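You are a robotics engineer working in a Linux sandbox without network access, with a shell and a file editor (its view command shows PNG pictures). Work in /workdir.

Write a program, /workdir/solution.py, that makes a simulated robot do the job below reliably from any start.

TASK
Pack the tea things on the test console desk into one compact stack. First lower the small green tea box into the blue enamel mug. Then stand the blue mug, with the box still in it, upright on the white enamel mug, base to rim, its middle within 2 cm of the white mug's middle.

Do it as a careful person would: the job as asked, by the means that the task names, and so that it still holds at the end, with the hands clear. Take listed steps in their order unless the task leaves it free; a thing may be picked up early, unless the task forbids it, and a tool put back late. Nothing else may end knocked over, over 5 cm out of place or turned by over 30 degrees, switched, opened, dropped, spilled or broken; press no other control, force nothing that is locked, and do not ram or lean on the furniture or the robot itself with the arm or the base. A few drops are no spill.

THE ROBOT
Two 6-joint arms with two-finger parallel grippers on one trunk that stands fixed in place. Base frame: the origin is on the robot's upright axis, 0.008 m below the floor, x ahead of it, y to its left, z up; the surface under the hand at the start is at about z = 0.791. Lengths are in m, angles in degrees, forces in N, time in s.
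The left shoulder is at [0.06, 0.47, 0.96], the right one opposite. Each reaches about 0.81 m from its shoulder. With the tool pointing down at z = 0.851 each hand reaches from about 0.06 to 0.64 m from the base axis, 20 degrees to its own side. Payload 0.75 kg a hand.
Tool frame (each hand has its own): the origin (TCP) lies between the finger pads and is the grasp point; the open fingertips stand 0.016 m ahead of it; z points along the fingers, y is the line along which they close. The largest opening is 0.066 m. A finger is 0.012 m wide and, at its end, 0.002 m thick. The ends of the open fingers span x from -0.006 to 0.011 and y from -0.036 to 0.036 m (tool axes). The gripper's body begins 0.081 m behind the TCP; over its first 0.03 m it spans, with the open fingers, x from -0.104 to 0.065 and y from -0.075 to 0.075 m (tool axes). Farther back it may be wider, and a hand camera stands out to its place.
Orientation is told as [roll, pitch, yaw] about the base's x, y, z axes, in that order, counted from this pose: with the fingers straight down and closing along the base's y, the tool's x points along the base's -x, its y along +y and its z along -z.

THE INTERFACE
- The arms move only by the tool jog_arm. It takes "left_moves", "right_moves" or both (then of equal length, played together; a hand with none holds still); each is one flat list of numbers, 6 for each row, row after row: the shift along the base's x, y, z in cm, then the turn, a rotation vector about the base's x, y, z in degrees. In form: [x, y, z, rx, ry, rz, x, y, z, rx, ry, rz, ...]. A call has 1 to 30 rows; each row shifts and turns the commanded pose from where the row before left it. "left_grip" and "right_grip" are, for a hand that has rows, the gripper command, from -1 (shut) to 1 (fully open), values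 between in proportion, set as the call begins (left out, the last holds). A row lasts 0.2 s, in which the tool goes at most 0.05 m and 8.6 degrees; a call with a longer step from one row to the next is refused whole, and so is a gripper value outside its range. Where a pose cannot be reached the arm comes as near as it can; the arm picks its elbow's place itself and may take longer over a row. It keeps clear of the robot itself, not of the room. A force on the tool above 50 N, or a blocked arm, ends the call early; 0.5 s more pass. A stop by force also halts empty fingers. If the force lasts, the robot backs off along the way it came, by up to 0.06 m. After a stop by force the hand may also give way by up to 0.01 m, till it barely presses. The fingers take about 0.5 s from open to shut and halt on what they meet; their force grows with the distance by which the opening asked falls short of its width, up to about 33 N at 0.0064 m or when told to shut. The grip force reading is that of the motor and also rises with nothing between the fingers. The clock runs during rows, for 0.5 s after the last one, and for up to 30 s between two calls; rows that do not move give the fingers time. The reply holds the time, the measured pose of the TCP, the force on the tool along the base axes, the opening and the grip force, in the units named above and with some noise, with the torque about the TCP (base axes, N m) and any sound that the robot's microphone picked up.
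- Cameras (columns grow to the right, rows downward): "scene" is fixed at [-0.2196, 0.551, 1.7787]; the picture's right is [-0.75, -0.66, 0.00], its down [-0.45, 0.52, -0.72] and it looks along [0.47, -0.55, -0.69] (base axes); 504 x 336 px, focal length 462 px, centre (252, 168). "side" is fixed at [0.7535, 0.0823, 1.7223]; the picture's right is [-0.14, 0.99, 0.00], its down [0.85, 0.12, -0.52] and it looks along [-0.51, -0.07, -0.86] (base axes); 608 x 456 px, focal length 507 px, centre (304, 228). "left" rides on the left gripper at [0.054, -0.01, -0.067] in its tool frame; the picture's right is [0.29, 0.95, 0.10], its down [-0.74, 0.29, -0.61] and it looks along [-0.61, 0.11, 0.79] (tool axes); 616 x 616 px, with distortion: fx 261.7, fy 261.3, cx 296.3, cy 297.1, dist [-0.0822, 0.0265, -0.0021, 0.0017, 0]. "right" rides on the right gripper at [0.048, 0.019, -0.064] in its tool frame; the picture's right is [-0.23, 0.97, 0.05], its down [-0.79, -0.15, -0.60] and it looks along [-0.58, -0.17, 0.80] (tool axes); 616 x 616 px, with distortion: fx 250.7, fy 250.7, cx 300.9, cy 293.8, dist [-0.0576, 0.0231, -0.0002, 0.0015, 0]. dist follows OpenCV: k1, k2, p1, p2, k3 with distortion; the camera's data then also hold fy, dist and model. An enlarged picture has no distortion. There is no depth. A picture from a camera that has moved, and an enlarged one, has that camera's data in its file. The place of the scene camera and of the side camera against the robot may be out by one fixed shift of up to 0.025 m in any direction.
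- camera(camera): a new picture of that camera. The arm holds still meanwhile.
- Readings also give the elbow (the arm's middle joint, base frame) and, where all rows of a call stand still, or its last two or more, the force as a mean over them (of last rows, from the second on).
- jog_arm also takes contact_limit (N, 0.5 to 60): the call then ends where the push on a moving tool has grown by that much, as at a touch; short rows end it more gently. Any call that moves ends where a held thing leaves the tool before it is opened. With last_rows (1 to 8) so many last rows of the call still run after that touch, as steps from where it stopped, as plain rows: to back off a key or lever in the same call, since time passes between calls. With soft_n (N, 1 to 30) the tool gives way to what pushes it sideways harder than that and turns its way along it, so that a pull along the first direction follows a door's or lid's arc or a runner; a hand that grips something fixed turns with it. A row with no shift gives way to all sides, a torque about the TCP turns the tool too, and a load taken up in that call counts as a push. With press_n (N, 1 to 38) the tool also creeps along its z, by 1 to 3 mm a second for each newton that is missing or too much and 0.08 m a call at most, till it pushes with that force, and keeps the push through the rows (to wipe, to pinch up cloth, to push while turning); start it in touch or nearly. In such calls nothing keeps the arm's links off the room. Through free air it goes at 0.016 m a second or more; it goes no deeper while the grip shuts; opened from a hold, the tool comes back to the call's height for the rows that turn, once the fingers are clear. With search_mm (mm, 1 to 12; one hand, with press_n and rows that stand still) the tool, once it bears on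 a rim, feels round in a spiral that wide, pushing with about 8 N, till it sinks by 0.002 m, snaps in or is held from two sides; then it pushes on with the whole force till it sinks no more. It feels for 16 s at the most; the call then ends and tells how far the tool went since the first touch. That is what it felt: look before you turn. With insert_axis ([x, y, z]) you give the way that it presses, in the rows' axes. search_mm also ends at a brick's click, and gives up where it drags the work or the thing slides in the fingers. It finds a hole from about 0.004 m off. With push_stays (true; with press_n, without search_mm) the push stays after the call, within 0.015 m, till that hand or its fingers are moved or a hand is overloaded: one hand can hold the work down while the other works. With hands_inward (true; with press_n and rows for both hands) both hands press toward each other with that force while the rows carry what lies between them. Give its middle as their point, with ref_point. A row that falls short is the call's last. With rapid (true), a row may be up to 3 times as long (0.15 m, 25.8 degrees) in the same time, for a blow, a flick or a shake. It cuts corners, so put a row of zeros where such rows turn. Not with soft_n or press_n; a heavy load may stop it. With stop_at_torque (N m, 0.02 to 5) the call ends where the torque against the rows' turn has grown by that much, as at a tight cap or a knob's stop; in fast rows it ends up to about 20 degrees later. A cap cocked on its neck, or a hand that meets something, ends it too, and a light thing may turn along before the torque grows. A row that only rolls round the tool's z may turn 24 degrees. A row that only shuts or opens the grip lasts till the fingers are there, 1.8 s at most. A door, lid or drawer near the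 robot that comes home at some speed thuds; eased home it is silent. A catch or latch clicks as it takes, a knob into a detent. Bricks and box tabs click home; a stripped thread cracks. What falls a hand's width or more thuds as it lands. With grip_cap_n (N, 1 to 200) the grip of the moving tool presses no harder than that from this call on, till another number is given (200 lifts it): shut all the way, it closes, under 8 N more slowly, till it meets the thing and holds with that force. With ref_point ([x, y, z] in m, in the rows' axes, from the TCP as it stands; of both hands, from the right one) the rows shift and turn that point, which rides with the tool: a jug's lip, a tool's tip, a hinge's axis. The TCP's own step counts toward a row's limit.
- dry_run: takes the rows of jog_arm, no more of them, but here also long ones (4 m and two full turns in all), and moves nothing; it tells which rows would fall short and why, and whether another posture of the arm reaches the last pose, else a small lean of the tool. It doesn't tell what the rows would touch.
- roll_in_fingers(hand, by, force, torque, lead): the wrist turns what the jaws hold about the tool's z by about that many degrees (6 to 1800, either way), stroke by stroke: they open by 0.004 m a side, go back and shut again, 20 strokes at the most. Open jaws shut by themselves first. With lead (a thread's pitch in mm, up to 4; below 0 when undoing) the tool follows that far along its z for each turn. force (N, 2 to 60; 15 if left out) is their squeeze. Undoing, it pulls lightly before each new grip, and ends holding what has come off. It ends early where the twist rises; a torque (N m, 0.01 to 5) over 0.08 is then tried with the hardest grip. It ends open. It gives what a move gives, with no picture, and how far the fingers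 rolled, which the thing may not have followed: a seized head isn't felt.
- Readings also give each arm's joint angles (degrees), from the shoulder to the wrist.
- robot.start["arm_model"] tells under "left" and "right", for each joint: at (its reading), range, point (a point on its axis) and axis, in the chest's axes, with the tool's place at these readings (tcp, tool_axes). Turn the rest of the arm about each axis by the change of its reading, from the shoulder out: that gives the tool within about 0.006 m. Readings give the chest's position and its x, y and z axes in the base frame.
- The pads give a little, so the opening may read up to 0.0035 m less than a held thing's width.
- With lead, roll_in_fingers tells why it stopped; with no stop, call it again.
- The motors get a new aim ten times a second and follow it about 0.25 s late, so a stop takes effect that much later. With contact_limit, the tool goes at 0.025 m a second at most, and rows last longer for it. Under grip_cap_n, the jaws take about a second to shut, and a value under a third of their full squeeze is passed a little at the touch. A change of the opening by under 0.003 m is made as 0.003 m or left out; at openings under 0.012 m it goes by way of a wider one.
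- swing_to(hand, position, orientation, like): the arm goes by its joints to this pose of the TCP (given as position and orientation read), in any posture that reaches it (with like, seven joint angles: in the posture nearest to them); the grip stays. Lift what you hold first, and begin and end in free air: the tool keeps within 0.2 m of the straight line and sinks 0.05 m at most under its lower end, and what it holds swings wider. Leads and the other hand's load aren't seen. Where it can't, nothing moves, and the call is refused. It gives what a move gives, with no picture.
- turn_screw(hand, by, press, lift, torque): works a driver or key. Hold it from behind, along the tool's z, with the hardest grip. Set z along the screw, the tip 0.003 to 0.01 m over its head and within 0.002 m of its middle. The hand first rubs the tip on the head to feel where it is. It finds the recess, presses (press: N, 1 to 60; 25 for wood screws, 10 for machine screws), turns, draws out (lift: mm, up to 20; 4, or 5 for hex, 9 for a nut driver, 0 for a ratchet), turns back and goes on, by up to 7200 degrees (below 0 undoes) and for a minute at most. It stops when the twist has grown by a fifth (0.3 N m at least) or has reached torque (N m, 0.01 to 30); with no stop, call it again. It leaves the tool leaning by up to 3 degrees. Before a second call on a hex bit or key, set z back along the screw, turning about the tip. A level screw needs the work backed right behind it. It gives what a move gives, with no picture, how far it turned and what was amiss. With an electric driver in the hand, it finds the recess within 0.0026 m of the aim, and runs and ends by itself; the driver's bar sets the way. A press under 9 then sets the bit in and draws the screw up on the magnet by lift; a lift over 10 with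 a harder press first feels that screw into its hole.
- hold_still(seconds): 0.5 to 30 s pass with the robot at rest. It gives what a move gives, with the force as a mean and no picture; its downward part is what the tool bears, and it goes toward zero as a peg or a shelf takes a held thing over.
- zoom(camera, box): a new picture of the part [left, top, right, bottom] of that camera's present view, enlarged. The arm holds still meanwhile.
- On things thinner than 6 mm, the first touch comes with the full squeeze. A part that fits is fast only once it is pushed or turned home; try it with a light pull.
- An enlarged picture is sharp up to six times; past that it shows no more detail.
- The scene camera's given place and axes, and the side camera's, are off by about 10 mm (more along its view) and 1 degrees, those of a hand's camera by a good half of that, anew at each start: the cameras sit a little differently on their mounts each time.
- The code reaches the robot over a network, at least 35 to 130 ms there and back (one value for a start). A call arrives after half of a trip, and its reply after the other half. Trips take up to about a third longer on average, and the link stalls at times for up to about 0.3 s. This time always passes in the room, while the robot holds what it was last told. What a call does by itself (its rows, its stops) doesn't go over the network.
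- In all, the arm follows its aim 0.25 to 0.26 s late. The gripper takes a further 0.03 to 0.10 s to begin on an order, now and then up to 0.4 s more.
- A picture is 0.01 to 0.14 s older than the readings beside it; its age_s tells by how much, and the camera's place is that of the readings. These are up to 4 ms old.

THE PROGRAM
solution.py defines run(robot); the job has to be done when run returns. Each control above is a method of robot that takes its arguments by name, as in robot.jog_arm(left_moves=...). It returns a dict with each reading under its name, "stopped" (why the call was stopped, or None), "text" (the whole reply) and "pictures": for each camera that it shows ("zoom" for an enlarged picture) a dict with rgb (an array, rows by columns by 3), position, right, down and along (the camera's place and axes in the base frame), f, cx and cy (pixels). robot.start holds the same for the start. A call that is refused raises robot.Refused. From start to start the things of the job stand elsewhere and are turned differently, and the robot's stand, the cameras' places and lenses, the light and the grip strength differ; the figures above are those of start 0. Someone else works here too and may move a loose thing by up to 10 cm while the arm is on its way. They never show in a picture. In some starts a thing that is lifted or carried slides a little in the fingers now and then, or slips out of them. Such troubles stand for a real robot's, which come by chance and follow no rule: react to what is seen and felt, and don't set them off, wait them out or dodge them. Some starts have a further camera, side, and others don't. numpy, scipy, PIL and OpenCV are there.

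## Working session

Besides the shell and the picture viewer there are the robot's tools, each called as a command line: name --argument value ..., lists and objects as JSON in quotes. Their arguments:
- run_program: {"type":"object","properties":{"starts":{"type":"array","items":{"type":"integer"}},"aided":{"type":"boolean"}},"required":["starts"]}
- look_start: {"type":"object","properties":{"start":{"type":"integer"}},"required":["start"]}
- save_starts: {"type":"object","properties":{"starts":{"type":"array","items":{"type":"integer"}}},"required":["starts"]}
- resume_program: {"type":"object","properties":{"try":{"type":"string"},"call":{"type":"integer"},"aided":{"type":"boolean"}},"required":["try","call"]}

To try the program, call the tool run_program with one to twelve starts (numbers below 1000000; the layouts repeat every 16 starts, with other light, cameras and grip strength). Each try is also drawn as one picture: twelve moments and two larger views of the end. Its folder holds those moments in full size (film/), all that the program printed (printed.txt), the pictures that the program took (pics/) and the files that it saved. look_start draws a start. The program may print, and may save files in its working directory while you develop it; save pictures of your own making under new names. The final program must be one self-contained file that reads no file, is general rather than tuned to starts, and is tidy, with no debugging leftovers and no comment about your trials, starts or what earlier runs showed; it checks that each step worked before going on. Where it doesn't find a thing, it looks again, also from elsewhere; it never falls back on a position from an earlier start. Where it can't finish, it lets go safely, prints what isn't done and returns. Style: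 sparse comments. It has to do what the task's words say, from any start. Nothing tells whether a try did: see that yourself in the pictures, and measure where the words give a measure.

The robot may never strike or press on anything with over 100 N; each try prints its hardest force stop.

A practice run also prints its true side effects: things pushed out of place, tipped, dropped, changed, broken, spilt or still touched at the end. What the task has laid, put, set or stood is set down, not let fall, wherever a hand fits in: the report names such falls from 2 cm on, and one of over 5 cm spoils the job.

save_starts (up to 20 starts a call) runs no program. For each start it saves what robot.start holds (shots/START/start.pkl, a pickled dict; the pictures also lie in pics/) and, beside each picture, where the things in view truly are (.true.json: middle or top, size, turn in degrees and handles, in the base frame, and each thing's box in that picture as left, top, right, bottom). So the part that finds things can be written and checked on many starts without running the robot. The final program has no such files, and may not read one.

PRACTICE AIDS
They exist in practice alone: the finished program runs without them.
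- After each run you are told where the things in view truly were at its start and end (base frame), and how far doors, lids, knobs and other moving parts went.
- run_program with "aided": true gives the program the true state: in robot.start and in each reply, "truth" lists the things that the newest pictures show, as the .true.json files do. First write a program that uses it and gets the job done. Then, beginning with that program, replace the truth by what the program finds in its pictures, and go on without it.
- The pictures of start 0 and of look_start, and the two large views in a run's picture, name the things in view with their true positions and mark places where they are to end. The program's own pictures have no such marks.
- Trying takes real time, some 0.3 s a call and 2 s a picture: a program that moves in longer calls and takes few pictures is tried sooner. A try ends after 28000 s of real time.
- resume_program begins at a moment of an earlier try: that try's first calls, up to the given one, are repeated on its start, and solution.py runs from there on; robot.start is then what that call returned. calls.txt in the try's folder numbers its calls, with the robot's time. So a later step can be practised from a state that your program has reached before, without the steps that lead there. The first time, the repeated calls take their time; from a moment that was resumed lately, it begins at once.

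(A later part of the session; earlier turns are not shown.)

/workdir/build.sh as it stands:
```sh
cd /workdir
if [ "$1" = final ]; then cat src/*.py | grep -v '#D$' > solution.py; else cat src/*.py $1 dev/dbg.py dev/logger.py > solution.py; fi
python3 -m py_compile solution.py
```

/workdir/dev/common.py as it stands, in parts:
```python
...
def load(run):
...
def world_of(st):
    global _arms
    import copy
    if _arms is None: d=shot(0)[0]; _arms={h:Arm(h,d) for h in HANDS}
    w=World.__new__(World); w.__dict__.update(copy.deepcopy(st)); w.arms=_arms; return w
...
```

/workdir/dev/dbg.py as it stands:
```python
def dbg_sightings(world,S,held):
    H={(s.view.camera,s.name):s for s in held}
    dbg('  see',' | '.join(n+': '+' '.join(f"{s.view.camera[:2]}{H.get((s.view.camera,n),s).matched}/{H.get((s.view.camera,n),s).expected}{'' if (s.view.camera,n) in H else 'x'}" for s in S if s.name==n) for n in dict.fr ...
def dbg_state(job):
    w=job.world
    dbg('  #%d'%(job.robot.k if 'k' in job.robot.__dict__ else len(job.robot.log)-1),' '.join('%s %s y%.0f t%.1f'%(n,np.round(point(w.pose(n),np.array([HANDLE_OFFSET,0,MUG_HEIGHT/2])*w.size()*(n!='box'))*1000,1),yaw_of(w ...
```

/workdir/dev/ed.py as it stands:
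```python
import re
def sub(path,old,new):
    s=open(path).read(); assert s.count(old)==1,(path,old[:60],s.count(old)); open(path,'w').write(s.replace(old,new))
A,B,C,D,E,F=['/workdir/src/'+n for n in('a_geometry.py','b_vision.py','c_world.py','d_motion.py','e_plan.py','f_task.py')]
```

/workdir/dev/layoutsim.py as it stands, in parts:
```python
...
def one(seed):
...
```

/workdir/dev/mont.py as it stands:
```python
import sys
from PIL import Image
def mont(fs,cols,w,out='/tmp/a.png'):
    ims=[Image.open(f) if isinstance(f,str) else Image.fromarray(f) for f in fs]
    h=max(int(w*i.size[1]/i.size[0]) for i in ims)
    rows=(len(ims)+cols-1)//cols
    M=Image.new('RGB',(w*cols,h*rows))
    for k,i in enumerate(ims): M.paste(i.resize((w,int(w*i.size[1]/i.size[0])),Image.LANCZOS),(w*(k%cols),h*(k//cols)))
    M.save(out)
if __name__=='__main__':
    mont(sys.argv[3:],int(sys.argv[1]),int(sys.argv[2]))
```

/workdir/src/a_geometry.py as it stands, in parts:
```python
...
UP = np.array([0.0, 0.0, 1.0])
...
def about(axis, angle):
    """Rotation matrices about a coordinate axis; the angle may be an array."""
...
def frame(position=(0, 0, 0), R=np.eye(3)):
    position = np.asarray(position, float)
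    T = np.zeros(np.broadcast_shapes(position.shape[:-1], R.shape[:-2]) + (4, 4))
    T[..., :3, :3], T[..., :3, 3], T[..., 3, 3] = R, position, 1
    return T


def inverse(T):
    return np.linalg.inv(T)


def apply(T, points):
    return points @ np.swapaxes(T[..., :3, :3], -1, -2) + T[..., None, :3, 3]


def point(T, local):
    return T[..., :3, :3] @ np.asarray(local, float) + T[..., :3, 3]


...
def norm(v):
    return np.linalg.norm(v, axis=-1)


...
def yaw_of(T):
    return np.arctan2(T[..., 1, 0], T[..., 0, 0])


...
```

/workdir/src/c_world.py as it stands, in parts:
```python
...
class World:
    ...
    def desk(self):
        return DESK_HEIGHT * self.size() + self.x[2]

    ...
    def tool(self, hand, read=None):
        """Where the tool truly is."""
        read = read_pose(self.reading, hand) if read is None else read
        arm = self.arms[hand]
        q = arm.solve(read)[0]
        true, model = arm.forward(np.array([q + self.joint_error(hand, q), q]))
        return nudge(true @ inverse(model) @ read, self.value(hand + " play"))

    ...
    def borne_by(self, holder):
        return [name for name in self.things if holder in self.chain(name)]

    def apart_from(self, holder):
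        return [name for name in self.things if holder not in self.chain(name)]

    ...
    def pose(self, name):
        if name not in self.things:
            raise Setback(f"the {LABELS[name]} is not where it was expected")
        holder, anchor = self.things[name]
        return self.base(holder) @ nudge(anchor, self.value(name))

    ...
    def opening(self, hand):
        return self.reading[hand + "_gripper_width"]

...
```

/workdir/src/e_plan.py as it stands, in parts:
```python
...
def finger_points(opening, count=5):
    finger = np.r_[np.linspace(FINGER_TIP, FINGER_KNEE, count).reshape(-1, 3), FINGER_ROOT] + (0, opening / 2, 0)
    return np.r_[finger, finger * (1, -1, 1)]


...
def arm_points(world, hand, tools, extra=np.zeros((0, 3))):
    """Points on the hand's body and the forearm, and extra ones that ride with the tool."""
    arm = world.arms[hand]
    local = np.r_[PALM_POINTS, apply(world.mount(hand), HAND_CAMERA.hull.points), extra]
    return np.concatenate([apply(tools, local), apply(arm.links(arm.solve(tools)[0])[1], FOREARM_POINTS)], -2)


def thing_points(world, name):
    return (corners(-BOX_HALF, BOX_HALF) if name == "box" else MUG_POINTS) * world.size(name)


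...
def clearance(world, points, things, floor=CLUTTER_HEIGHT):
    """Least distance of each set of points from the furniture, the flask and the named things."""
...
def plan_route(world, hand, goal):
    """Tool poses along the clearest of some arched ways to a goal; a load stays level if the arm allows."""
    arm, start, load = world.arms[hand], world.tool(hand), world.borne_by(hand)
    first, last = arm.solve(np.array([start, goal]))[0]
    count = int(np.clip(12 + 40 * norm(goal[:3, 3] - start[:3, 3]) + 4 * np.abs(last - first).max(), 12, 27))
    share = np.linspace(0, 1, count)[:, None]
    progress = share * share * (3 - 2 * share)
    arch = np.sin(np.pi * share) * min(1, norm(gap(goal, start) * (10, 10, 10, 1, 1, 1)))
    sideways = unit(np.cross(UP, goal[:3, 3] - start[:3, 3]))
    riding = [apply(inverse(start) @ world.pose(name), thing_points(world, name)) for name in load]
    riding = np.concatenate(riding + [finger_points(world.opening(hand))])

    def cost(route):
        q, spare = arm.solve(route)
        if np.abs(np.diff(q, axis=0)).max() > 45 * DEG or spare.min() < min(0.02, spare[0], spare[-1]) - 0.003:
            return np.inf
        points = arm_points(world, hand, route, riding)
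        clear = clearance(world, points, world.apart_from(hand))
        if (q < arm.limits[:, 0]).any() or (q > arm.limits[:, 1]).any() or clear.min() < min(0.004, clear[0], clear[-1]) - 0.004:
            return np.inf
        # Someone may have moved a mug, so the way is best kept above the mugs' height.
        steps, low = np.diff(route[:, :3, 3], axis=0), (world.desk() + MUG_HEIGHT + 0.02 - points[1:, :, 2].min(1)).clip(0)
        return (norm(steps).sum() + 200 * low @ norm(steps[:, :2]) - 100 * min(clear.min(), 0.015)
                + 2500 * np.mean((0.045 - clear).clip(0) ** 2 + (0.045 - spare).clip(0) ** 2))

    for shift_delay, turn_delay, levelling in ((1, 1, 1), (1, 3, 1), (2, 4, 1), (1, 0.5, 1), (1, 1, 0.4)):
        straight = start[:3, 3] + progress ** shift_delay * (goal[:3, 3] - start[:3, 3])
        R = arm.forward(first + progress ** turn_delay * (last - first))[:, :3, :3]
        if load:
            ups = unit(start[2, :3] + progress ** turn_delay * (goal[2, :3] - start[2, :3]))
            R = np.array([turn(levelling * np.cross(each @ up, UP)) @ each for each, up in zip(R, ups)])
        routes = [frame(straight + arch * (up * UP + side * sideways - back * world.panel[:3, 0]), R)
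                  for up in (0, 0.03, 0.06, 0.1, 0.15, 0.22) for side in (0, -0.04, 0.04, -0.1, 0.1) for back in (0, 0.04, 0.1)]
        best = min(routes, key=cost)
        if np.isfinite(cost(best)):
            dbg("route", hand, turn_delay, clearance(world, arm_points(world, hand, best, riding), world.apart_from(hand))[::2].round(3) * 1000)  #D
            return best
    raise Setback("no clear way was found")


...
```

```bash
cd /workdir && export OMP_NUM_THREADS=1; cp -r src /tmp/src_bak21; cat > dev/routes_make.py <<'E'
import sys
_a=sys.argv; __name__='x'
exec(open('/workdir/dev/layoutsim.py').read())
import copy
CASES=[]; _pr=plan_route
def plan_route(w,hand,goal):
    if w.borne_by(hand): CASES.append((copy.deepcopy({k:v for k,v in w.__dict__.items() if k not in('tool','arms')}),hand,w.tool(hand),goal))
for s in range(int(_a[1]),int(_a[2])): one(s)
pickle.dump(CASES,open(f'/tmp/routes{_a[1]}.pkl','wb'))
E
(python3 dev/routes_make.py 0 25 & python3 dev/routes_make.py 25 50; wait) 2>&1 | tail
cat > dev/routes_eval.py <<'E'
exec(open('/workdir/dev/common.py').read())
dbg=lambda *a:None
C=sum((pickle.load(open(f,'rb')) for f in sorted(glob.glob('/tmp/routes*.pkl'))),[])
def ev(c):
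    st,hand,start,goal=c; w=world_of(st); w.tool=lambda h,read=None:start
    name=[n for n in w.things if w.things[n][0]==hand][0]; t=time.process_time()
    try: r=plan_route(w,hand,goal)
    except Setback: return name,[np.nan]*9
    t=time.process_time()-t
    P=r@inverse(start)@w.pose(name); h=apply(P,thing_points(w,name))[...,2].min(1)-w.desk()
    n=about(2,yaw_of(w.panel))[:,0]; front=min(w.pose(k)[:3,3]@n for k in w.things)
    riding=np.r_[apply(inverse(start)@w.pose(name),thing_points(w,name)),finger_points(0.02)]
    cl=clearance(w,arm_points(w,hand,r,riding),w.apart_from(hand))
    return name,[h.max()*1e3,h[:10].mean()*1e3,h.mean()*1e3,(front-P[:,:3,3]@n).max()*1e3,cl[2:-2].min()*1e3,norm(np.diff(r[:,:3,3],axis=0)).max()*1e3,norm(np.diff(r[:,:3,3],2,axis=0)).max()*1e3,(h[1:]<.09)@norm(np.diff(r[:,:2,3],axis=0))*1e3,t]
if __name__=='__main__':
    from multiprocessing import Pool
    with Pool(2) as p: res=p.map(ev,C,1)
    print('      hmax hfirst hmean overhang clear step accel lowway time')
    for name in('box','blue'):
        a=np.array([r for n,r in res if n==name]); print(name,len(a),np.isnan(a[:,0]).sum()); print(np.nanpercentile(a,[0,10,50,90,100],axis=0).round(1))
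E
python3 dev/routes_eval.py
```

```text
      hmax hfirst hmean overhang clear step accel lowway time
box 50 0
[[ 167.6   86.6  128.4 -135.6   15.6   13.7    1.6    1.     0. ]
 [ 188.1   97.2  141.3  -93.8   28.7   14.8    1.8    4.     0.1]
 [ 188.6  110.5  142.1  -20.    35.9   19.     2.5    7.4    0.1]
 [ 235.9  125.6  172.7    1.1   45.    23.3    3.2   14.7    0.1]
 [ 303.8  155.5  215.5   66.7   47.4   27.4    3.4   84.6    0.1]]
blue 60 0
[[142.3  79.7 103.1 -83.2   4.6  11.4   1.4   1.2   0. ]
 [177.1  97.6 132.3  -0.   24.3  14.8   1.9   4.5   0.1]
 [207.4 111.2 154.8   0.   39.9  20.2   2.6   6.9   0.1]
 [243.  125.  178.5   0.   47.5  24.7   3.5  12.7   0.1]
 [305.6 181.7 217.   19.7  58.4  40.5   7.5  27.8   0.1]]
```

```bash
cd /workdir && export OMP_NUM_THREADS=1; grep -n "origin = world.pose" -A2 src/f_task.py; python3 - <<'E'
exec(open('/workdir/dev/ed.py').read())
if 'ceilings' not in open(E).read():
    sub(E,'''a load stays level if the arm allows."""''','''a load stays low, level and over the desk if it can."""''')
    sub(E,'''    riding = np.concatenate(riding + [finger_points(world.opening(hand))])
''','''    riding = np.concatenate(riding + [finger_points(world.opening(hand))])
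    ceilings = [np.inf] + [max(start[2, 3], goal[2, 3]) + rise for rise in (0, 0.03, 0.06) if load]
    inward = about(2, yaw_of(world.panel))[:, 0]
''')
    sub(E,'''        return (norm(steps).sum() + 200 * low @ norm(steps[:, :2]) - 100 * min(clear.min(), 0.015)
''','''        middle = point(route, riding.mean(0))
        fall = 20 * middle[:, 2].mean() + 30 * ((middle[[0, -1]] @ inward).min() - (middle @ inward).min()) if load else 0
        return (norm(steps).sum() + 200 * low @ norm(steps[:, :2]) + fall - 100 * min(clear.min(), 0.015)
''')
    sub(E,'''        routes = [frame(straight + arch * (up * UP + side * sideways - back * world.panel[:3, 0]), R)
                  for up in (0, 0.03, 0.06, 0.1, 0.15, 0.22) for side in (0, -0.04, 0.04, -0.1, 0.1) for back in (0, 0.04, 0.1)]
        best = min(routes, key=cost)
''','''        ways = [straight + arch * (up * UP + side * sideways - back * world.panel[:3, 0])
                for up in (0, 0.03, 0.06, 0.1, 0.15, 0.22) for side in (0, -0.04, 0.04, -0.1, 0.1) for back in (0, 0.04, 0.1)]
        best = min((frame(way.clip(None, (np.inf, np.inf, ceiling)), R) for way in ways for ceiling in ceilings), key=cost)
''')
E
python3 dev/routes_eval.py
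```

```text
281:        origin = world.pose(name)
282-        self.lift(hand, name)
283-        aside = shifted(self.way_out, HOVER * UP)
      hmax hfirst hmean overhang clear step accel lowway time
box 50 0
[[ 121.5   91.5  109.9 -135.6   12.2   13.7    7.8    0.9    0.1]
 [ 121.6   91.6  110.2  -93.8   23.7   14.7    8.4    3.9    0.3]
 [ 122.    99.1  110.8  -20.    35.4   19.2   12.5    5.1    0.4]
 [ 122.3  105.9  115.7    0.    39.    29.9   26.4    9.3    0.4]
 [ 122.4  108.7  116.3   24.5   45.7   37.2   28.9   18.1    0.5]]
blue 60 0
[[ 75.   64.6  70.7 -83.2  12.2   9.7   2.3   4.6   0.2]
 [105.   81.5  95.4  -0.   23.5  13.9   6.7   5.    0.3]
 [126.4  95.7 115.6   0.   35.5  20.   10.5  10.    0.4]
 [133.8 106.8 120.4   0.   47.5  30.3  26.9  19.4   0.4]
 [134.3 109.  124.2  19.4  74.2  41.2  31.1  81.6   0.4]]
```

```bash
cd /workdir && sed -n '/^def plan_route/,/^def room_at/p' src/e_plan.py && ./build.sh
```

```text
def plan_route(world, hand, goal):
    """Tool poses along the clearest of some arched ways to a goal; a load stays low, level and over the desk if it can."""
    arm, start, load = world.arms[hand], world.tool(hand), world.borne_by(hand)
    first, last = arm.solve(np.array([start, goal]))[0]
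    count = int(np.clip(12 + 40 * norm(goal[:3, 3] - start[:3, 3]) + 4 * np.abs(last - first).max(), 12, 27))
    share = np.linspace(0, 1, count)[:, None]
    progress = share * share * (3 - 2 * share)
    arch = np.sin(np.pi * share) * min(1, norm(gap(goal, start) * (10, 10, 10, 1, 1, 1)))
    sideways = unit(np.cross(UP, goal[:3, 3] - start[:3, 3]))
    riding = [apply(inverse(start) @ world.pose(name), thing_points(world, name)) for name in load]
    riding = np.concatenate(riding + [finger_points(world.opening(hand))])
    ceilings = [np.inf] + [max(start[2, 3], goal[2, 3]) + rise for rise in (0, 0.03, 0.06) if load]
    inward = about(2, yaw_of(world.panel))[:, 0]

    def cost(route):
        q, spare = arm.solve(route)
        if np.abs(np.diff(q, axis=0)).max() > 45 * DEG or spare.min() < min(0.02, spare[0], spare[-1]) - 0.003:
            return np.inf
        points = arm_points(world, hand, route, riding)
        clear = clearance(world, points, world.apart_from(hand))
        if (q < arm.limits[:, 0]).any() or (q > arm.limits[:, 1]).any() or clear.min() < min(0.004, clear[0], clear[-1]) - 0.004:
            return np.inf
        # Someone may have moved a mug, so the way is best kept above the mugs' height.
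        steps, low = np.diff(route[:, :3, 3], axis=0), (world.desk() + MUG_HEIGHT + 0.02 - points[1:, :, 2].min(1)).clip(0)
        middle = point(route, riding.mean(0))
        fall = 20 * middle[:, 2].mean() + 30 * ((middle[[0, -1]] @ inward).min() - (middle @ inward).min()) if load else 0
        return (norm(steps).sum() + 200 * low @ norm(steps[:, :2]) + fall - 100 * min(clear.min(), 0.015)
                + 2500 * np.mean((0.045 - clear).clip(0) ** 2 + (0.045 - spare).clip(0) ** 2))

    for shift_delay, turn_delay, levelling in ((1, 1, 1), (1, 3, 1), (2, 4, 1), (1, 0.5, 1), (1, 1, 0.4)):
        straight = start[:3, 3] + progress ** shift_delay * (goal[:3, 3] - start[:3, 3])
        R = arm.forward(first + progress ** turn_delay * (last - first))[:, :3, :3]
        if load:
            ups = unit(start[2, :3] + progress ** turn_delay * (goal[2, :3] - start[2, :3]))
            R = np.array([turn(levelling * np.cross(each @ up, UP)) @ each for each, up in zip(R, ups)])
        ways = [straight + arch * (up * UP + side * sideways - back * world.panel[:3, 0])
                for up in (0, 0.03, 0.06, 0.1, 0.15, 0.22) for side in (0, -0.04, 0.04, -0.1, 0.1) for back in (0, 0.04, 0.1)]
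        best = min((frame(way.clip(None, (np.inf, np.inf, ceiling)), R) for way in ways for ceiling in ceilings), key=cost)
        if np.isfinite(cost(best)):
            dbg("route", hand, turn_delay, clearance(world, arm_points(world, hand, best, riding), world.apart_from(hand))[::2].round(3) * 1000)  #D
            return best
    raise Setback("no clear way was found")


def room_at(world, hand, posts, route):
```

run_program --starts '[221,226,228,229,230,231,232,233,234,235,236,237]' --aided true

```text
start 221: the program ran to its end; ended at 235 s after 225 calls; force stops 0; side effects: none; picture: runs/022_start221/film.png
truly, at the start (base frame, m): small tea box middle [0.419, 0.131, 0.738], turned 103.0 degrees; enamel mug middle [0.418, -0.063, 0.735], turned 3.0 degrees; enamel mug middle [0.614, -0.26, 0.735], turned -58.0 degrees; lid middle [0.365, 0.214, 0.859], turned -59.0 degrees; glass tea flask middle [0.365, 0.214, 0.784], turned -59.0 degrees; keyboard middle [0.704, -0.122, 0.71], turned -42.0 degrees
truly, at the end (base frame, m): small tea box middle [0.61, -0.241, 0.813], turned 155.0 degrees; enamel mug middle [0.614, -0.259, 0.806], turned -59.0 degrees; enamel mug middle [0.613, -0.26, 0.735], turned -59.0 degrees; lid middle [0.365, 0.214, 0.859], turned -59.0 degrees; glass tea flask middle [0.365, 0.214, 0.784], turned -59.0 degrees
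truly, parts that move: test console computer door turns from 0 (shut) to 100 (open) degrees: 0 at the start, 0 to 0 on the way, 0 at the end; test console line selector turns from 0 (shut) to 120 (open) degrees: 60 at the start, 60 to 60 on the way, 60 at the end; test console log button slides from 0 (shut) to 4 (open) mm: -0 at the start, -0 to -0 on the way, -0 at the end; test console print button slides from 0 (shut) to 4 (open) mm: -0 at the start, -0 to -0 on the way, -0 at the end
The blue mug has slid in the fingers and is put back.
Done: the tea box is in the blue mug
Done: the blue mug stands on the white mug

start 226: the program ran to its end; ended at 171 s after 161 calls; force stops 0; side effects: none; picture: runs/022_start226/film.png
truly, at the start (base frame, m): small tea box middle [0.459, 0.099, 0.744], turned 169.0 degrees; enamel mug middle [0.267, 0.041, 0.742], turned -53.0 degrees; enamel mug middle [0.268, -0.205, 0.742], turned 19.0 degrees; lid middle [0.419, 0.261, 0.879], turned -125.0 degrees; glass tea flask middle [0.419, 0.261, 0.797], turned -125.0 degrees; keyboard middle [0.43, -0.233, 0.717], turned -86.0 degrees; test console line selector middle [0.583, -0.327, 0.818], turned to 60.0 degrees (shut 0.0, open 120.0)
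truly, at the end (base frame, m): small tea box middle [0.252, -0.205, 0.82], turned 26.0 degrees; enamel mug middle [0.267, -0.215, 0.813], turned -24.0 degrees; enamel mug middle [0.268, -0.205, 0.742], turned 19.0 degrees; lid middle [0.419, 0.261, 0.879], turned -125.0 degrees; tied red test lead middle [0.3, -0.508, 0.711], turned -61.0 degrees; keyboard middle [0.43, -0.233, 0.717], turned -86.0 degrees; glass tea flask middle [0.419, 0.261, 0.797], turned -125.0 degrees; test console line selector middle [0.583, -0.327, 0.818], turned to 60.0 degrees (shut 0.0, open 120.0)
truly, parts that move: test console line selector turns from 0 (shut) to 120 (open) degrees: 60 at the start, 60 to 60 on the way, 60 at the end
Done: the tea box is in the blue mug
Done: the blue mug stands on the white mug

start 228: the program ran to its end; ended at 222 s after 205 calls; force stops 0; side effects: none; picture: runs/022_start228/film.png
truly, at the start (base frame, m): small tea box middle [0.525, 0.205, 0.837], turned -68.0 degrees; enamel mug middle [0.383, 0.12, 0.835], turned -42.0 degrees; enamel mug middle [0.343, -0.143, 0.835], turned 44.0 degrees; lid middle [0.466, 0.323, 0.975], turned -128.0 degrees; glass tea flask middle [0.466, 0.323, 0.889], turned -128.0 degrees; four hundred kilopascal pressure transmitter middle [0.599, 0.376, 0.837], turned -108.0 degrees; keyboard middle [0.522, -0.235, 0.806], turned -84.0 degrees
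truly, at the end (base frame, m): small tea box middle [0.333, -0.147, 0.924], turned -8.0 degrees; enamel mug middle [0.345, -0.145, 0.917], turned 34.0 degrees; enamel mug middle [0.343, -0.143, 0.835], turned 44.0 degrees; lid middle [0.466, 0.323, 0.975], turned -128.0 degrees; glass tea flask middle [0.466, 0.323, 0.889], turned -128.0 degrees; keyboard middle [0.522, -0.235, 0.806], turned -84.0 degrees
truly, parts that move: test console line selector turns from 0 (shut) to 120 (open) degrees: 60 at the start, 60 to 60 on the way, 60 at the end
Starting over: stopped in row 5 (left hand): the held thing left the tool; the commanded pose is now the measured one
Done: the tea box is in the blue mug
Done: the blue mug stands on the white mug

start 229: the program ran to its end; ended at 183 s after 168 calls; force stops 0; side effects: none; picture: runs/022_start229/film.png
truly, at the start (base frame, m): small tea box middle [0.449, -0.05, 0.773], turned -158.0 degrees; enamel mug middle [0.296, 0.08, 0.77], turned -46.0 degrees; enamel mug middle [0.221, -0.324, 0.77], turned -91.0 degrees; lid middle [0.429, 0.19, 0.899], turned -145.0 degrees; test console line selector middle [0.464, -0.454, 0.85], turned to 60.0 degrees (shut 0.0, open 120.0); test console log button middle [0.456, -0.552, 0.84], slid to -0.0 (shut 0.0, open 0.004); test console print button middle [0.452, -0.61, 0.84], slid to -0.0 (shut 0.0, open 0.004); glass tea flask middle [0.429, 0.19, 0.821], turned -145.0 degrees; test console clear button middle [0.447, -0.668, 0.84], slid to -0.0 (shut 0.0, open 0.004); test console all stop button middle [0.442, -0.731, 0.84], slid to -0.0 (shut 0.0, open 0.004); keyboard middle [0.38, -0.304, 0.745], turned -94.0 degrees; computer mouse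 middle [0.301, -0.736, 0.749], turned -137.0 degrees
truly, at the end (base frame, m): small tea box middle [0.228, -0.309, 0.851], turned -96.0 degrees; enamel mug middle [0.225, -0.322, 0.845], turned -76.0 degrees; enamel mug middle [0.222, -0.323, 0.77], turned -91.0 degrees; test console line selector middle [0.464, -0.454, 0.85], turned to 60.0 degrees (shut 0.0, open 120.0); lid middle [0.429, 0.19, 0.899], turned -145.0 degrees; keyboard middle [0.38, -0.304, 0.745], turned -94.0 degrees; test console log button middle [0.456, -0.552, 0.84], slid to -0.0 (shut 0.0, open 0.004); glass tea flask middle [0.429, 0.19, 0.821], turned -145.0 degrees; test console print button middle [0.452, -0.61, 0.84], slid to -0.0 (shut 0.0, open 0.004)
truly, parts that move: test console line selector turns from 0 (shut) to 120 (open) degrees: 60 at the start, 60 to 60 on the way, 60 at the end; test console log button slides from 0 (shut) to 4 (open) mm: -0 at the start, -0 to -0 on the way, -0 at the end; test console print button slides from 0 (shut) to 4 (open) mm: -0 at the start, -0 to -0 on the way, -0 at the end; test console clear button slides from 0 (shut) to 4 (open) mm: -0 at the start, -0 to -0 on the way, -0 at the end; test console all stop button slides from 0 (shut) to 4 (open) mm: -0 at the start, -0 to -0 on the way, -0 at the end; test console computer door turns from 0 (shut) to 100 (open) degrees: 0 at the start, 0 to 0 on the way, 0 at the end
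Done: the tea box is in the blue mug
Done: the blue mug stands on the white mug

start 230: the program ran to its end; ended at 175 s after 172 calls; force stops 0; side effects: none; picture: runs/022_start230/film.png
truly, at the start (base frame, m): small tea box middle [0.376, 0.123, 0.768], turned 160.0 degrees; enamel mug middle [0.256, 0.087, 0.766], turned -29.0 degrees; enamel mug middle [0.29, -0.26, 0.766], turned 77.0 degrees; lid middle [0.448, 0.24, 0.889], turned -125.0 degrees; glass tea flask middle [0.448, 0.24, 0.813], turned -125.0 degrees; keyboard middle [0.434, -0.253, 0.74], turned -90.0 degrees
truly, at the end (base frame, m): small tea box middle [0.28, -0.274, 0.845], turned 91.0 degrees; enamel mug middle [0.286, -0.259, 0.839], turned 86.0 degrees; enamel mug middle [0.289, -0.26, 0.766], turned 77.0 degrees; test console line selector middle [0.529, -0.389, 0.844], turned to 60.0 degrees (shut 0.0, open 120.0); lid middle [0.448, 0.24, 0.889], turned -125.0 degrees; keyboard middle [0.434, -0.253, 0.74], turned -90.0 degrees; size seventy-six capacitor middle [0.415, -0.542, 0.79], turned 88.0 degrees; test console log button middle [0.529, -0.485, 0.834], slid to -0.0 (shut 0.0, open 0.004); tied red test lead middle [0.279, -0.575, 0.735], turned -110.0 degrees
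truly, parts that move: test console line selector turns from 0 (shut) to 120 (open) degrees: 60 at the start, 60 to 60 on the way, 60 at the end; test console log button slides from 0 (shut) to 4 (open) mm: -0 at the start, -0 to -0 on the way, -0 at the end; test console print button slides from 0 (shut) to 4 (open) mm: -0 at the start, -0 to -0 on the way, -0 at the end; test console clear button slides from 0 (shut) to 4 (open) mm: -0 at the start, -0 to -0 on the way, -0 at the end; test console all stop button slides from 0 (shut) to 4 (open) mm: -0 at the start, -0 to -0 on the way, -0 at the end
Done: the tea box is in the blue mug
Done: the blue mug stands on the white mug

start 231: the program ran to its end; ended at 180 s after 170 calls; force stops 0; side effects: none; picture: runs/022_start231/film.png
truly, at the start (base frame, m): small tea box middle [0.47, 0.191, 0.851], turned -179.0 degrees; enamel mug middle [0.329, 0.147, 0.849], turned -58.0 degrees; enamel mug middle [0.361, -0.175, 0.849], turned 178.0 degrees; lid middle [0.48, 0.39, 1.005], turned -130.0 degrees; glass tea flask middle [0.48, 0.39, 0.912], turned -130.0 degrees; four hundred kilopascal pressure transmitter middle [0.608, 0.295, 0.851], turned 177.0 degrees; keyboard middle [0.52, -0.169, 0.82], turned -85.0 degrees
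truly, at the end (base frame, m): small tea box middle [0.376, -0.18, 0.937], turned 149.0 degrees; enamel mug middle [0.361, -0.176, 0.93], turned -179.0 degrees; enamel mug middle [0.361, -0.175, 0.849], turned 178.0 degrees; lid middle [0.48, 0.39, 1.005], turned -130.0 degrees; tied red test lead middle [0.381, -0.535, 0.814], turned -16.0 degrees; glass tea flask middle [0.48, 0.39, 0.912], turned -130.0 degrees; keyboard middle [0.52, -0.169, 0.82], turned -85.0 degrees
truly, parts that move: test console line selector turns from 0 (shut) to 120 (open) degrees: 60 at the start, 60 to 60 on the way, 60 at the end; test console log button slides from 0 (shut) to 4 (open) mm: -0 at the start, -0 to -0 on the way, -0 at the end; test console print button slides from 0 (shut) to 4 (open) mm: -0 at the start, -0 to -0 on the way, -0 at the end
Done: the tea box is in the blue mug
Done: the blue mug stands on the white mug

start 232: the program ran to its end; ended at 177 s after 159 calls; force stops 0; side effects: none; picture: runs/022_start232/film.png
truly, at the start (base frame, m): small tea box middle [0.544, 0.218, 0.758], turned 130.0 degrees; enamel mug middle [0.285, 0.11, 0.756], turned -32.0 degrees; enamel mug middle [0.301, -0.249, 0.756], turned -20.0 degrees; lid middle [0.45, 0.266, 0.881], turned -43.0 degrees; glass tea flask middle [0.45, 0.266, 0.804], turned -43.0 degrees; keyboard middle [0.453, -0.228, 0.729], turned -88.0 degrees; test console line selector middle [0.61, -0.331, 0.835], turned to 60.0 degrees (shut 0.0, open 120.0)
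truly, at the end (base frame, m): small tea box middle [0.289, -0.24, 0.836], turned 154.0 degrees; enamel mug middle [0.3, -0.248, 0.829], turned -17.0 degrees; enamel mug middle [0.3, -0.248, 0.756], turned -20.0 degrees; lid middle [0.45, 0.266, 0.881], turned -43.0 degrees; tied red test lead middle [0.296, -0.552, 0.725], turned -57.0 degrees; keyboard middle [0.453, -0.228, 0.729], turned -88.0 degrees
truly, parts that move: test console line selector turns from 0 (shut) to 120 (open) degrees: 60 at the start, 60 to 60 on the way, 60 at the end; test console log button slides from 0 (shut) to 4 (open) mm: -0 at the start, -0 to -0 on the way, -0 at the end; test console print button slides from 0 (shut) to 4 (open) mm: -0 at the start, -0 to -0 on the way, -0 at the end; test console clear button slides from 0 (shut) to 4 (open) mm: -0 at the start, -0 to -0 on the way, -0 at the end
Done: the tea box is in the blue mug
Done: the blue mug stands on the white mug

start 233: the program ran to its end; ended at 182 s after 173 calls; force stops 0; side effects: none; picture: runs/022_start233/film.png
truly, at the start (base frame, m): small tea box middle [0.566, -0.065, 0.818], turned 141.0 degrees; enamel mug middle [0.423, 0.028, 0.816], turned -60.0 degrees; enamel mug middle [0.361, -0.155, 0.816], turned 101.0 degrees; lid middle [0.561, 0.155, 0.963], turned -151.0 degrees; glass tea flask middle [0.561, 0.155, 0.874], turned -151.0 degrees; keyboard middle [0.516, -0.375, 0.788], turned -94.0 degrees
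truly, at the end (base frame, m): small tea box middle [0.364, -0.173, 0.902], turned -37.0 degrees; enamel mug middle [0.364, -0.154, 0.896], turned 88.0 degrees; enamel mug middle [0.361, -0.155, 0.816], turned 101.0 degrees; lid middle [0.561, 0.155, 0.963], turned -151.0 degrees; keyboard middle [0.516, -0.375, 0.788], turned -94.0 degrees; glass tea flask middle [0.561, 0.155, 0.874], turned -151.0 degrees
truly, parts that move: test console line selector turns from 0 (shut) to 120 (open) degrees: 60 at the start, 60 to 60 on the way, 60 at the end
Done: the tea box is in the blue mug
Done: the blue mug stands on the white mug

start 234: the program ran to its end; ended at 158 s after 155 calls; force stops 0; side effects: none; picture: runs/022_start234/film.png
truly, at the start (base frame, m): small tea box middle [0.431, 0.21, 0.724], turned 13.0 degrees; enamel mug middle [0.325, 0.065, 0.721], turned 5.0 degrees; enamel mug middle [0.598, -0.163, 0.721], turned -128.0 degrees; lid middle [0.387, 0.306, 0.853], turned -95.0 degrees; glass tea flask middle [0.387, 0.306, 0.774], turned -95.0 degrees
truly, at the end (base frame, m): small tea box middle [0.612, -0.153, 0.797], turned 60.0 degrees; enamel mug middle [0.609, -0.165, 0.791], turned -81.0 degrees; enamel mug middle [0.598, -0.163, 0.721], turned -127.0 degrees; lid middle [0.387, 0.306, 0.853], turned -95.0 degrees; glass tea flask middle [0.387, 0.306, 0.774], turned -95.0 degrees
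truly, parts that move: test console computer door turns from 0 (shut) to 100 (open) degrees: 0 at the start, 0 to 0 on the way, 0 at the end; test console line selector turns from 0 (shut) to 120 (open) degrees: 60 at the start, 60 to 60 on the way, 60 at the end; test console log button slides from 0 (shut) to 4 (open) mm: -0 at the start, -0 to -0 on the way, -0 at the end; test console all stop button slides from 0 (shut) to 4 (open) mm: -0 at the start, -0 to -0 on the way, -0 at the end; test console clear button slides from 0 (shut) to 4 (open) mm: -0 at the start, -0 to -0 on the way, -0 at the end; test console print button slides from 0 (shut) to 4 (open) mm: -0 at the start, -0 to -0 on the way, -0 at the end
Done: the tea box is in the blue mug
Done: the blue mug stands on the white mug

start 235: the program ran to its end; ended at 184 s after 169 calls; force stops 0; side effects: none; picture: runs/022_start235/film.png
truly, at the start (base frame, m): small tea box middle [0.485, 0.084, 0.844], turned -75.0 degrees; enamel mug middle [0.348, 0.055, 0.841], turned -53.0 degrees; enamel mug middle [0.276, -0.332, 0.841], turned -67.0 degrees; lid middle [0.534, 0.212, 0.999], turned -49.0 degrees; glass tea flask middle [0.534, 0.212, 0.905], turned -49.0 degrees; keyboard middle [0.537, -0.336, 0.811], turned -90.0 degrees; test console line selector middle [0.642, -0.404, 0.929], turned to 60.0 degrees (shut 0.0, open 120.0)
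truly, at the end (base frame, m): small tea box middle [0.272, -0.319, 0.93], turned -98.0 degrees; enamel mug middle [0.276, -0.332, 0.923], turned -65.0 degrees; enamel mug middle [0.276, -0.332, 0.841], turned -67.0 degrees; tied red test lead middle [0.374, -0.575, 0.808], turned -107.0 degrees; lid middle [0.534, 0.212, 0.999], turned -49.0 degrees; keyboard middle [0.537, -0.336, 0.811], turned -90.0 degrees
truly, parts that move: test console line selector turns from 0 (shut) to 120 (open) degrees: 60 at the start, 60 to 60 on the way, 60 at the end
Done: the tea box is in the blue mug
Done: the blue mug stands on the white mug

start 236: the program ran to its end; ended at 184 s after 172 calls; force stops 0; side effects: none; picture: runs/022_start236/film.png
truly, at the start (base frame, m): small tea box middle [0.475, -0.029, 0.747], turned 108.0 degrees; enamel mug middle [0.363, 0.024, 0.745], turned -35.0 degrees; enamel mug middle [0.245, -0.157, 0.745], turned 170.0 degrees; lid middle [0.476, 0.202, 0.868], turned -44.0 degrees; glass tea flask middle [0.476, 0.202, 0.793], turned -44.0 degrees; keyboard middle [0.422, -0.296, 0.72], turned -96.0 degrees
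truly, at the end (base frame, m): small tea box middle [0.255, -0.164, 0.824], turned -58.0 degrees; enamel mug middle [0.245, -0.16, 0.817], turned 174.0 degrees; enamel mug middle [0.246, -0.158, 0.745], turned 170.0 degrees; test console line selector middle [0.501, -0.437, 0.822], turned to 60.0 degrees (shut 0.0, open 120.0); lid middle [0.476, 0.202, 0.868], turned -44.0 degrees; keyboard middle [0.422, -0.296, 0.72], turned -96.0 degrees; tied red test lead middle [0.239, -0.552, 0.715], turned -35.0 degrees; test console log button middle [0.491, -0.532, 0.813], slid to -0.0 (shut 0.0, open 0.004)
truly, parts that move: test console line selector turns from 0 (shut) to 120 (open) degrees: 60 at the start, 60 to 60 on the way, 60 at the end; test console log button slides from 0 (shut) to 4 (open) mm: -0 at the start, -0 to -0 on the way, -0 at the end
Done: the tea box is in the blue mug
Done: the blue mug stands on the white mug

start 237: the program ran to its end; ended at 179 s after 156 calls; force stops 0; side effects: none; picture: runs/022_start237/film.png
truly, at the start (base frame, m): small tea box middle [0.419, 0.131, 0.738], turned 103.0 degrees; enamel mug middle [0.418, -0.063, 0.735], turned 3.0 degrees; enamel mug middle [0.614, -0.26, 0.735], turned -58.0 degrees; lid middle [0.365, 0.214, 0.859], turned -59.0 degrees; glass tea flask middle [0.365, 0.214, 0.784], turned -59.0 degrees
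truly, at the end (base frame, m): small tea box middle [0.61, -0.241, 0.812], turned 155.0 degrees; enamel mug middle [0.616, -0.259, 0.807], turned -53.0 degrees; enamel mug middle [0.614, -0.259, 0.735], turned -58.0 degrees; lid middle [0.365, 0.214, 0.859], turned -59.0 degrees; glass tea flask middle [0.365, 0.214, 0.784], turned -59.0 degrees
truly, parts that move: test console computer door turns from 0 (shut) to 100 (open) degrees: 0 at the start, 0 to 0 on the way, 0 at the end; test console log button slides from 0 (shut) to 4 (open) mm: -0 at the start, -0 to -0 on the way, -0 at the end; test console print button slides from 0 (shut) to 4 (open) mm: -0 at the start, -0 to -0 on the way, -0 at the end
Done: the tea box is in the blue mug
Done: the blue mug stands on the white mug
```

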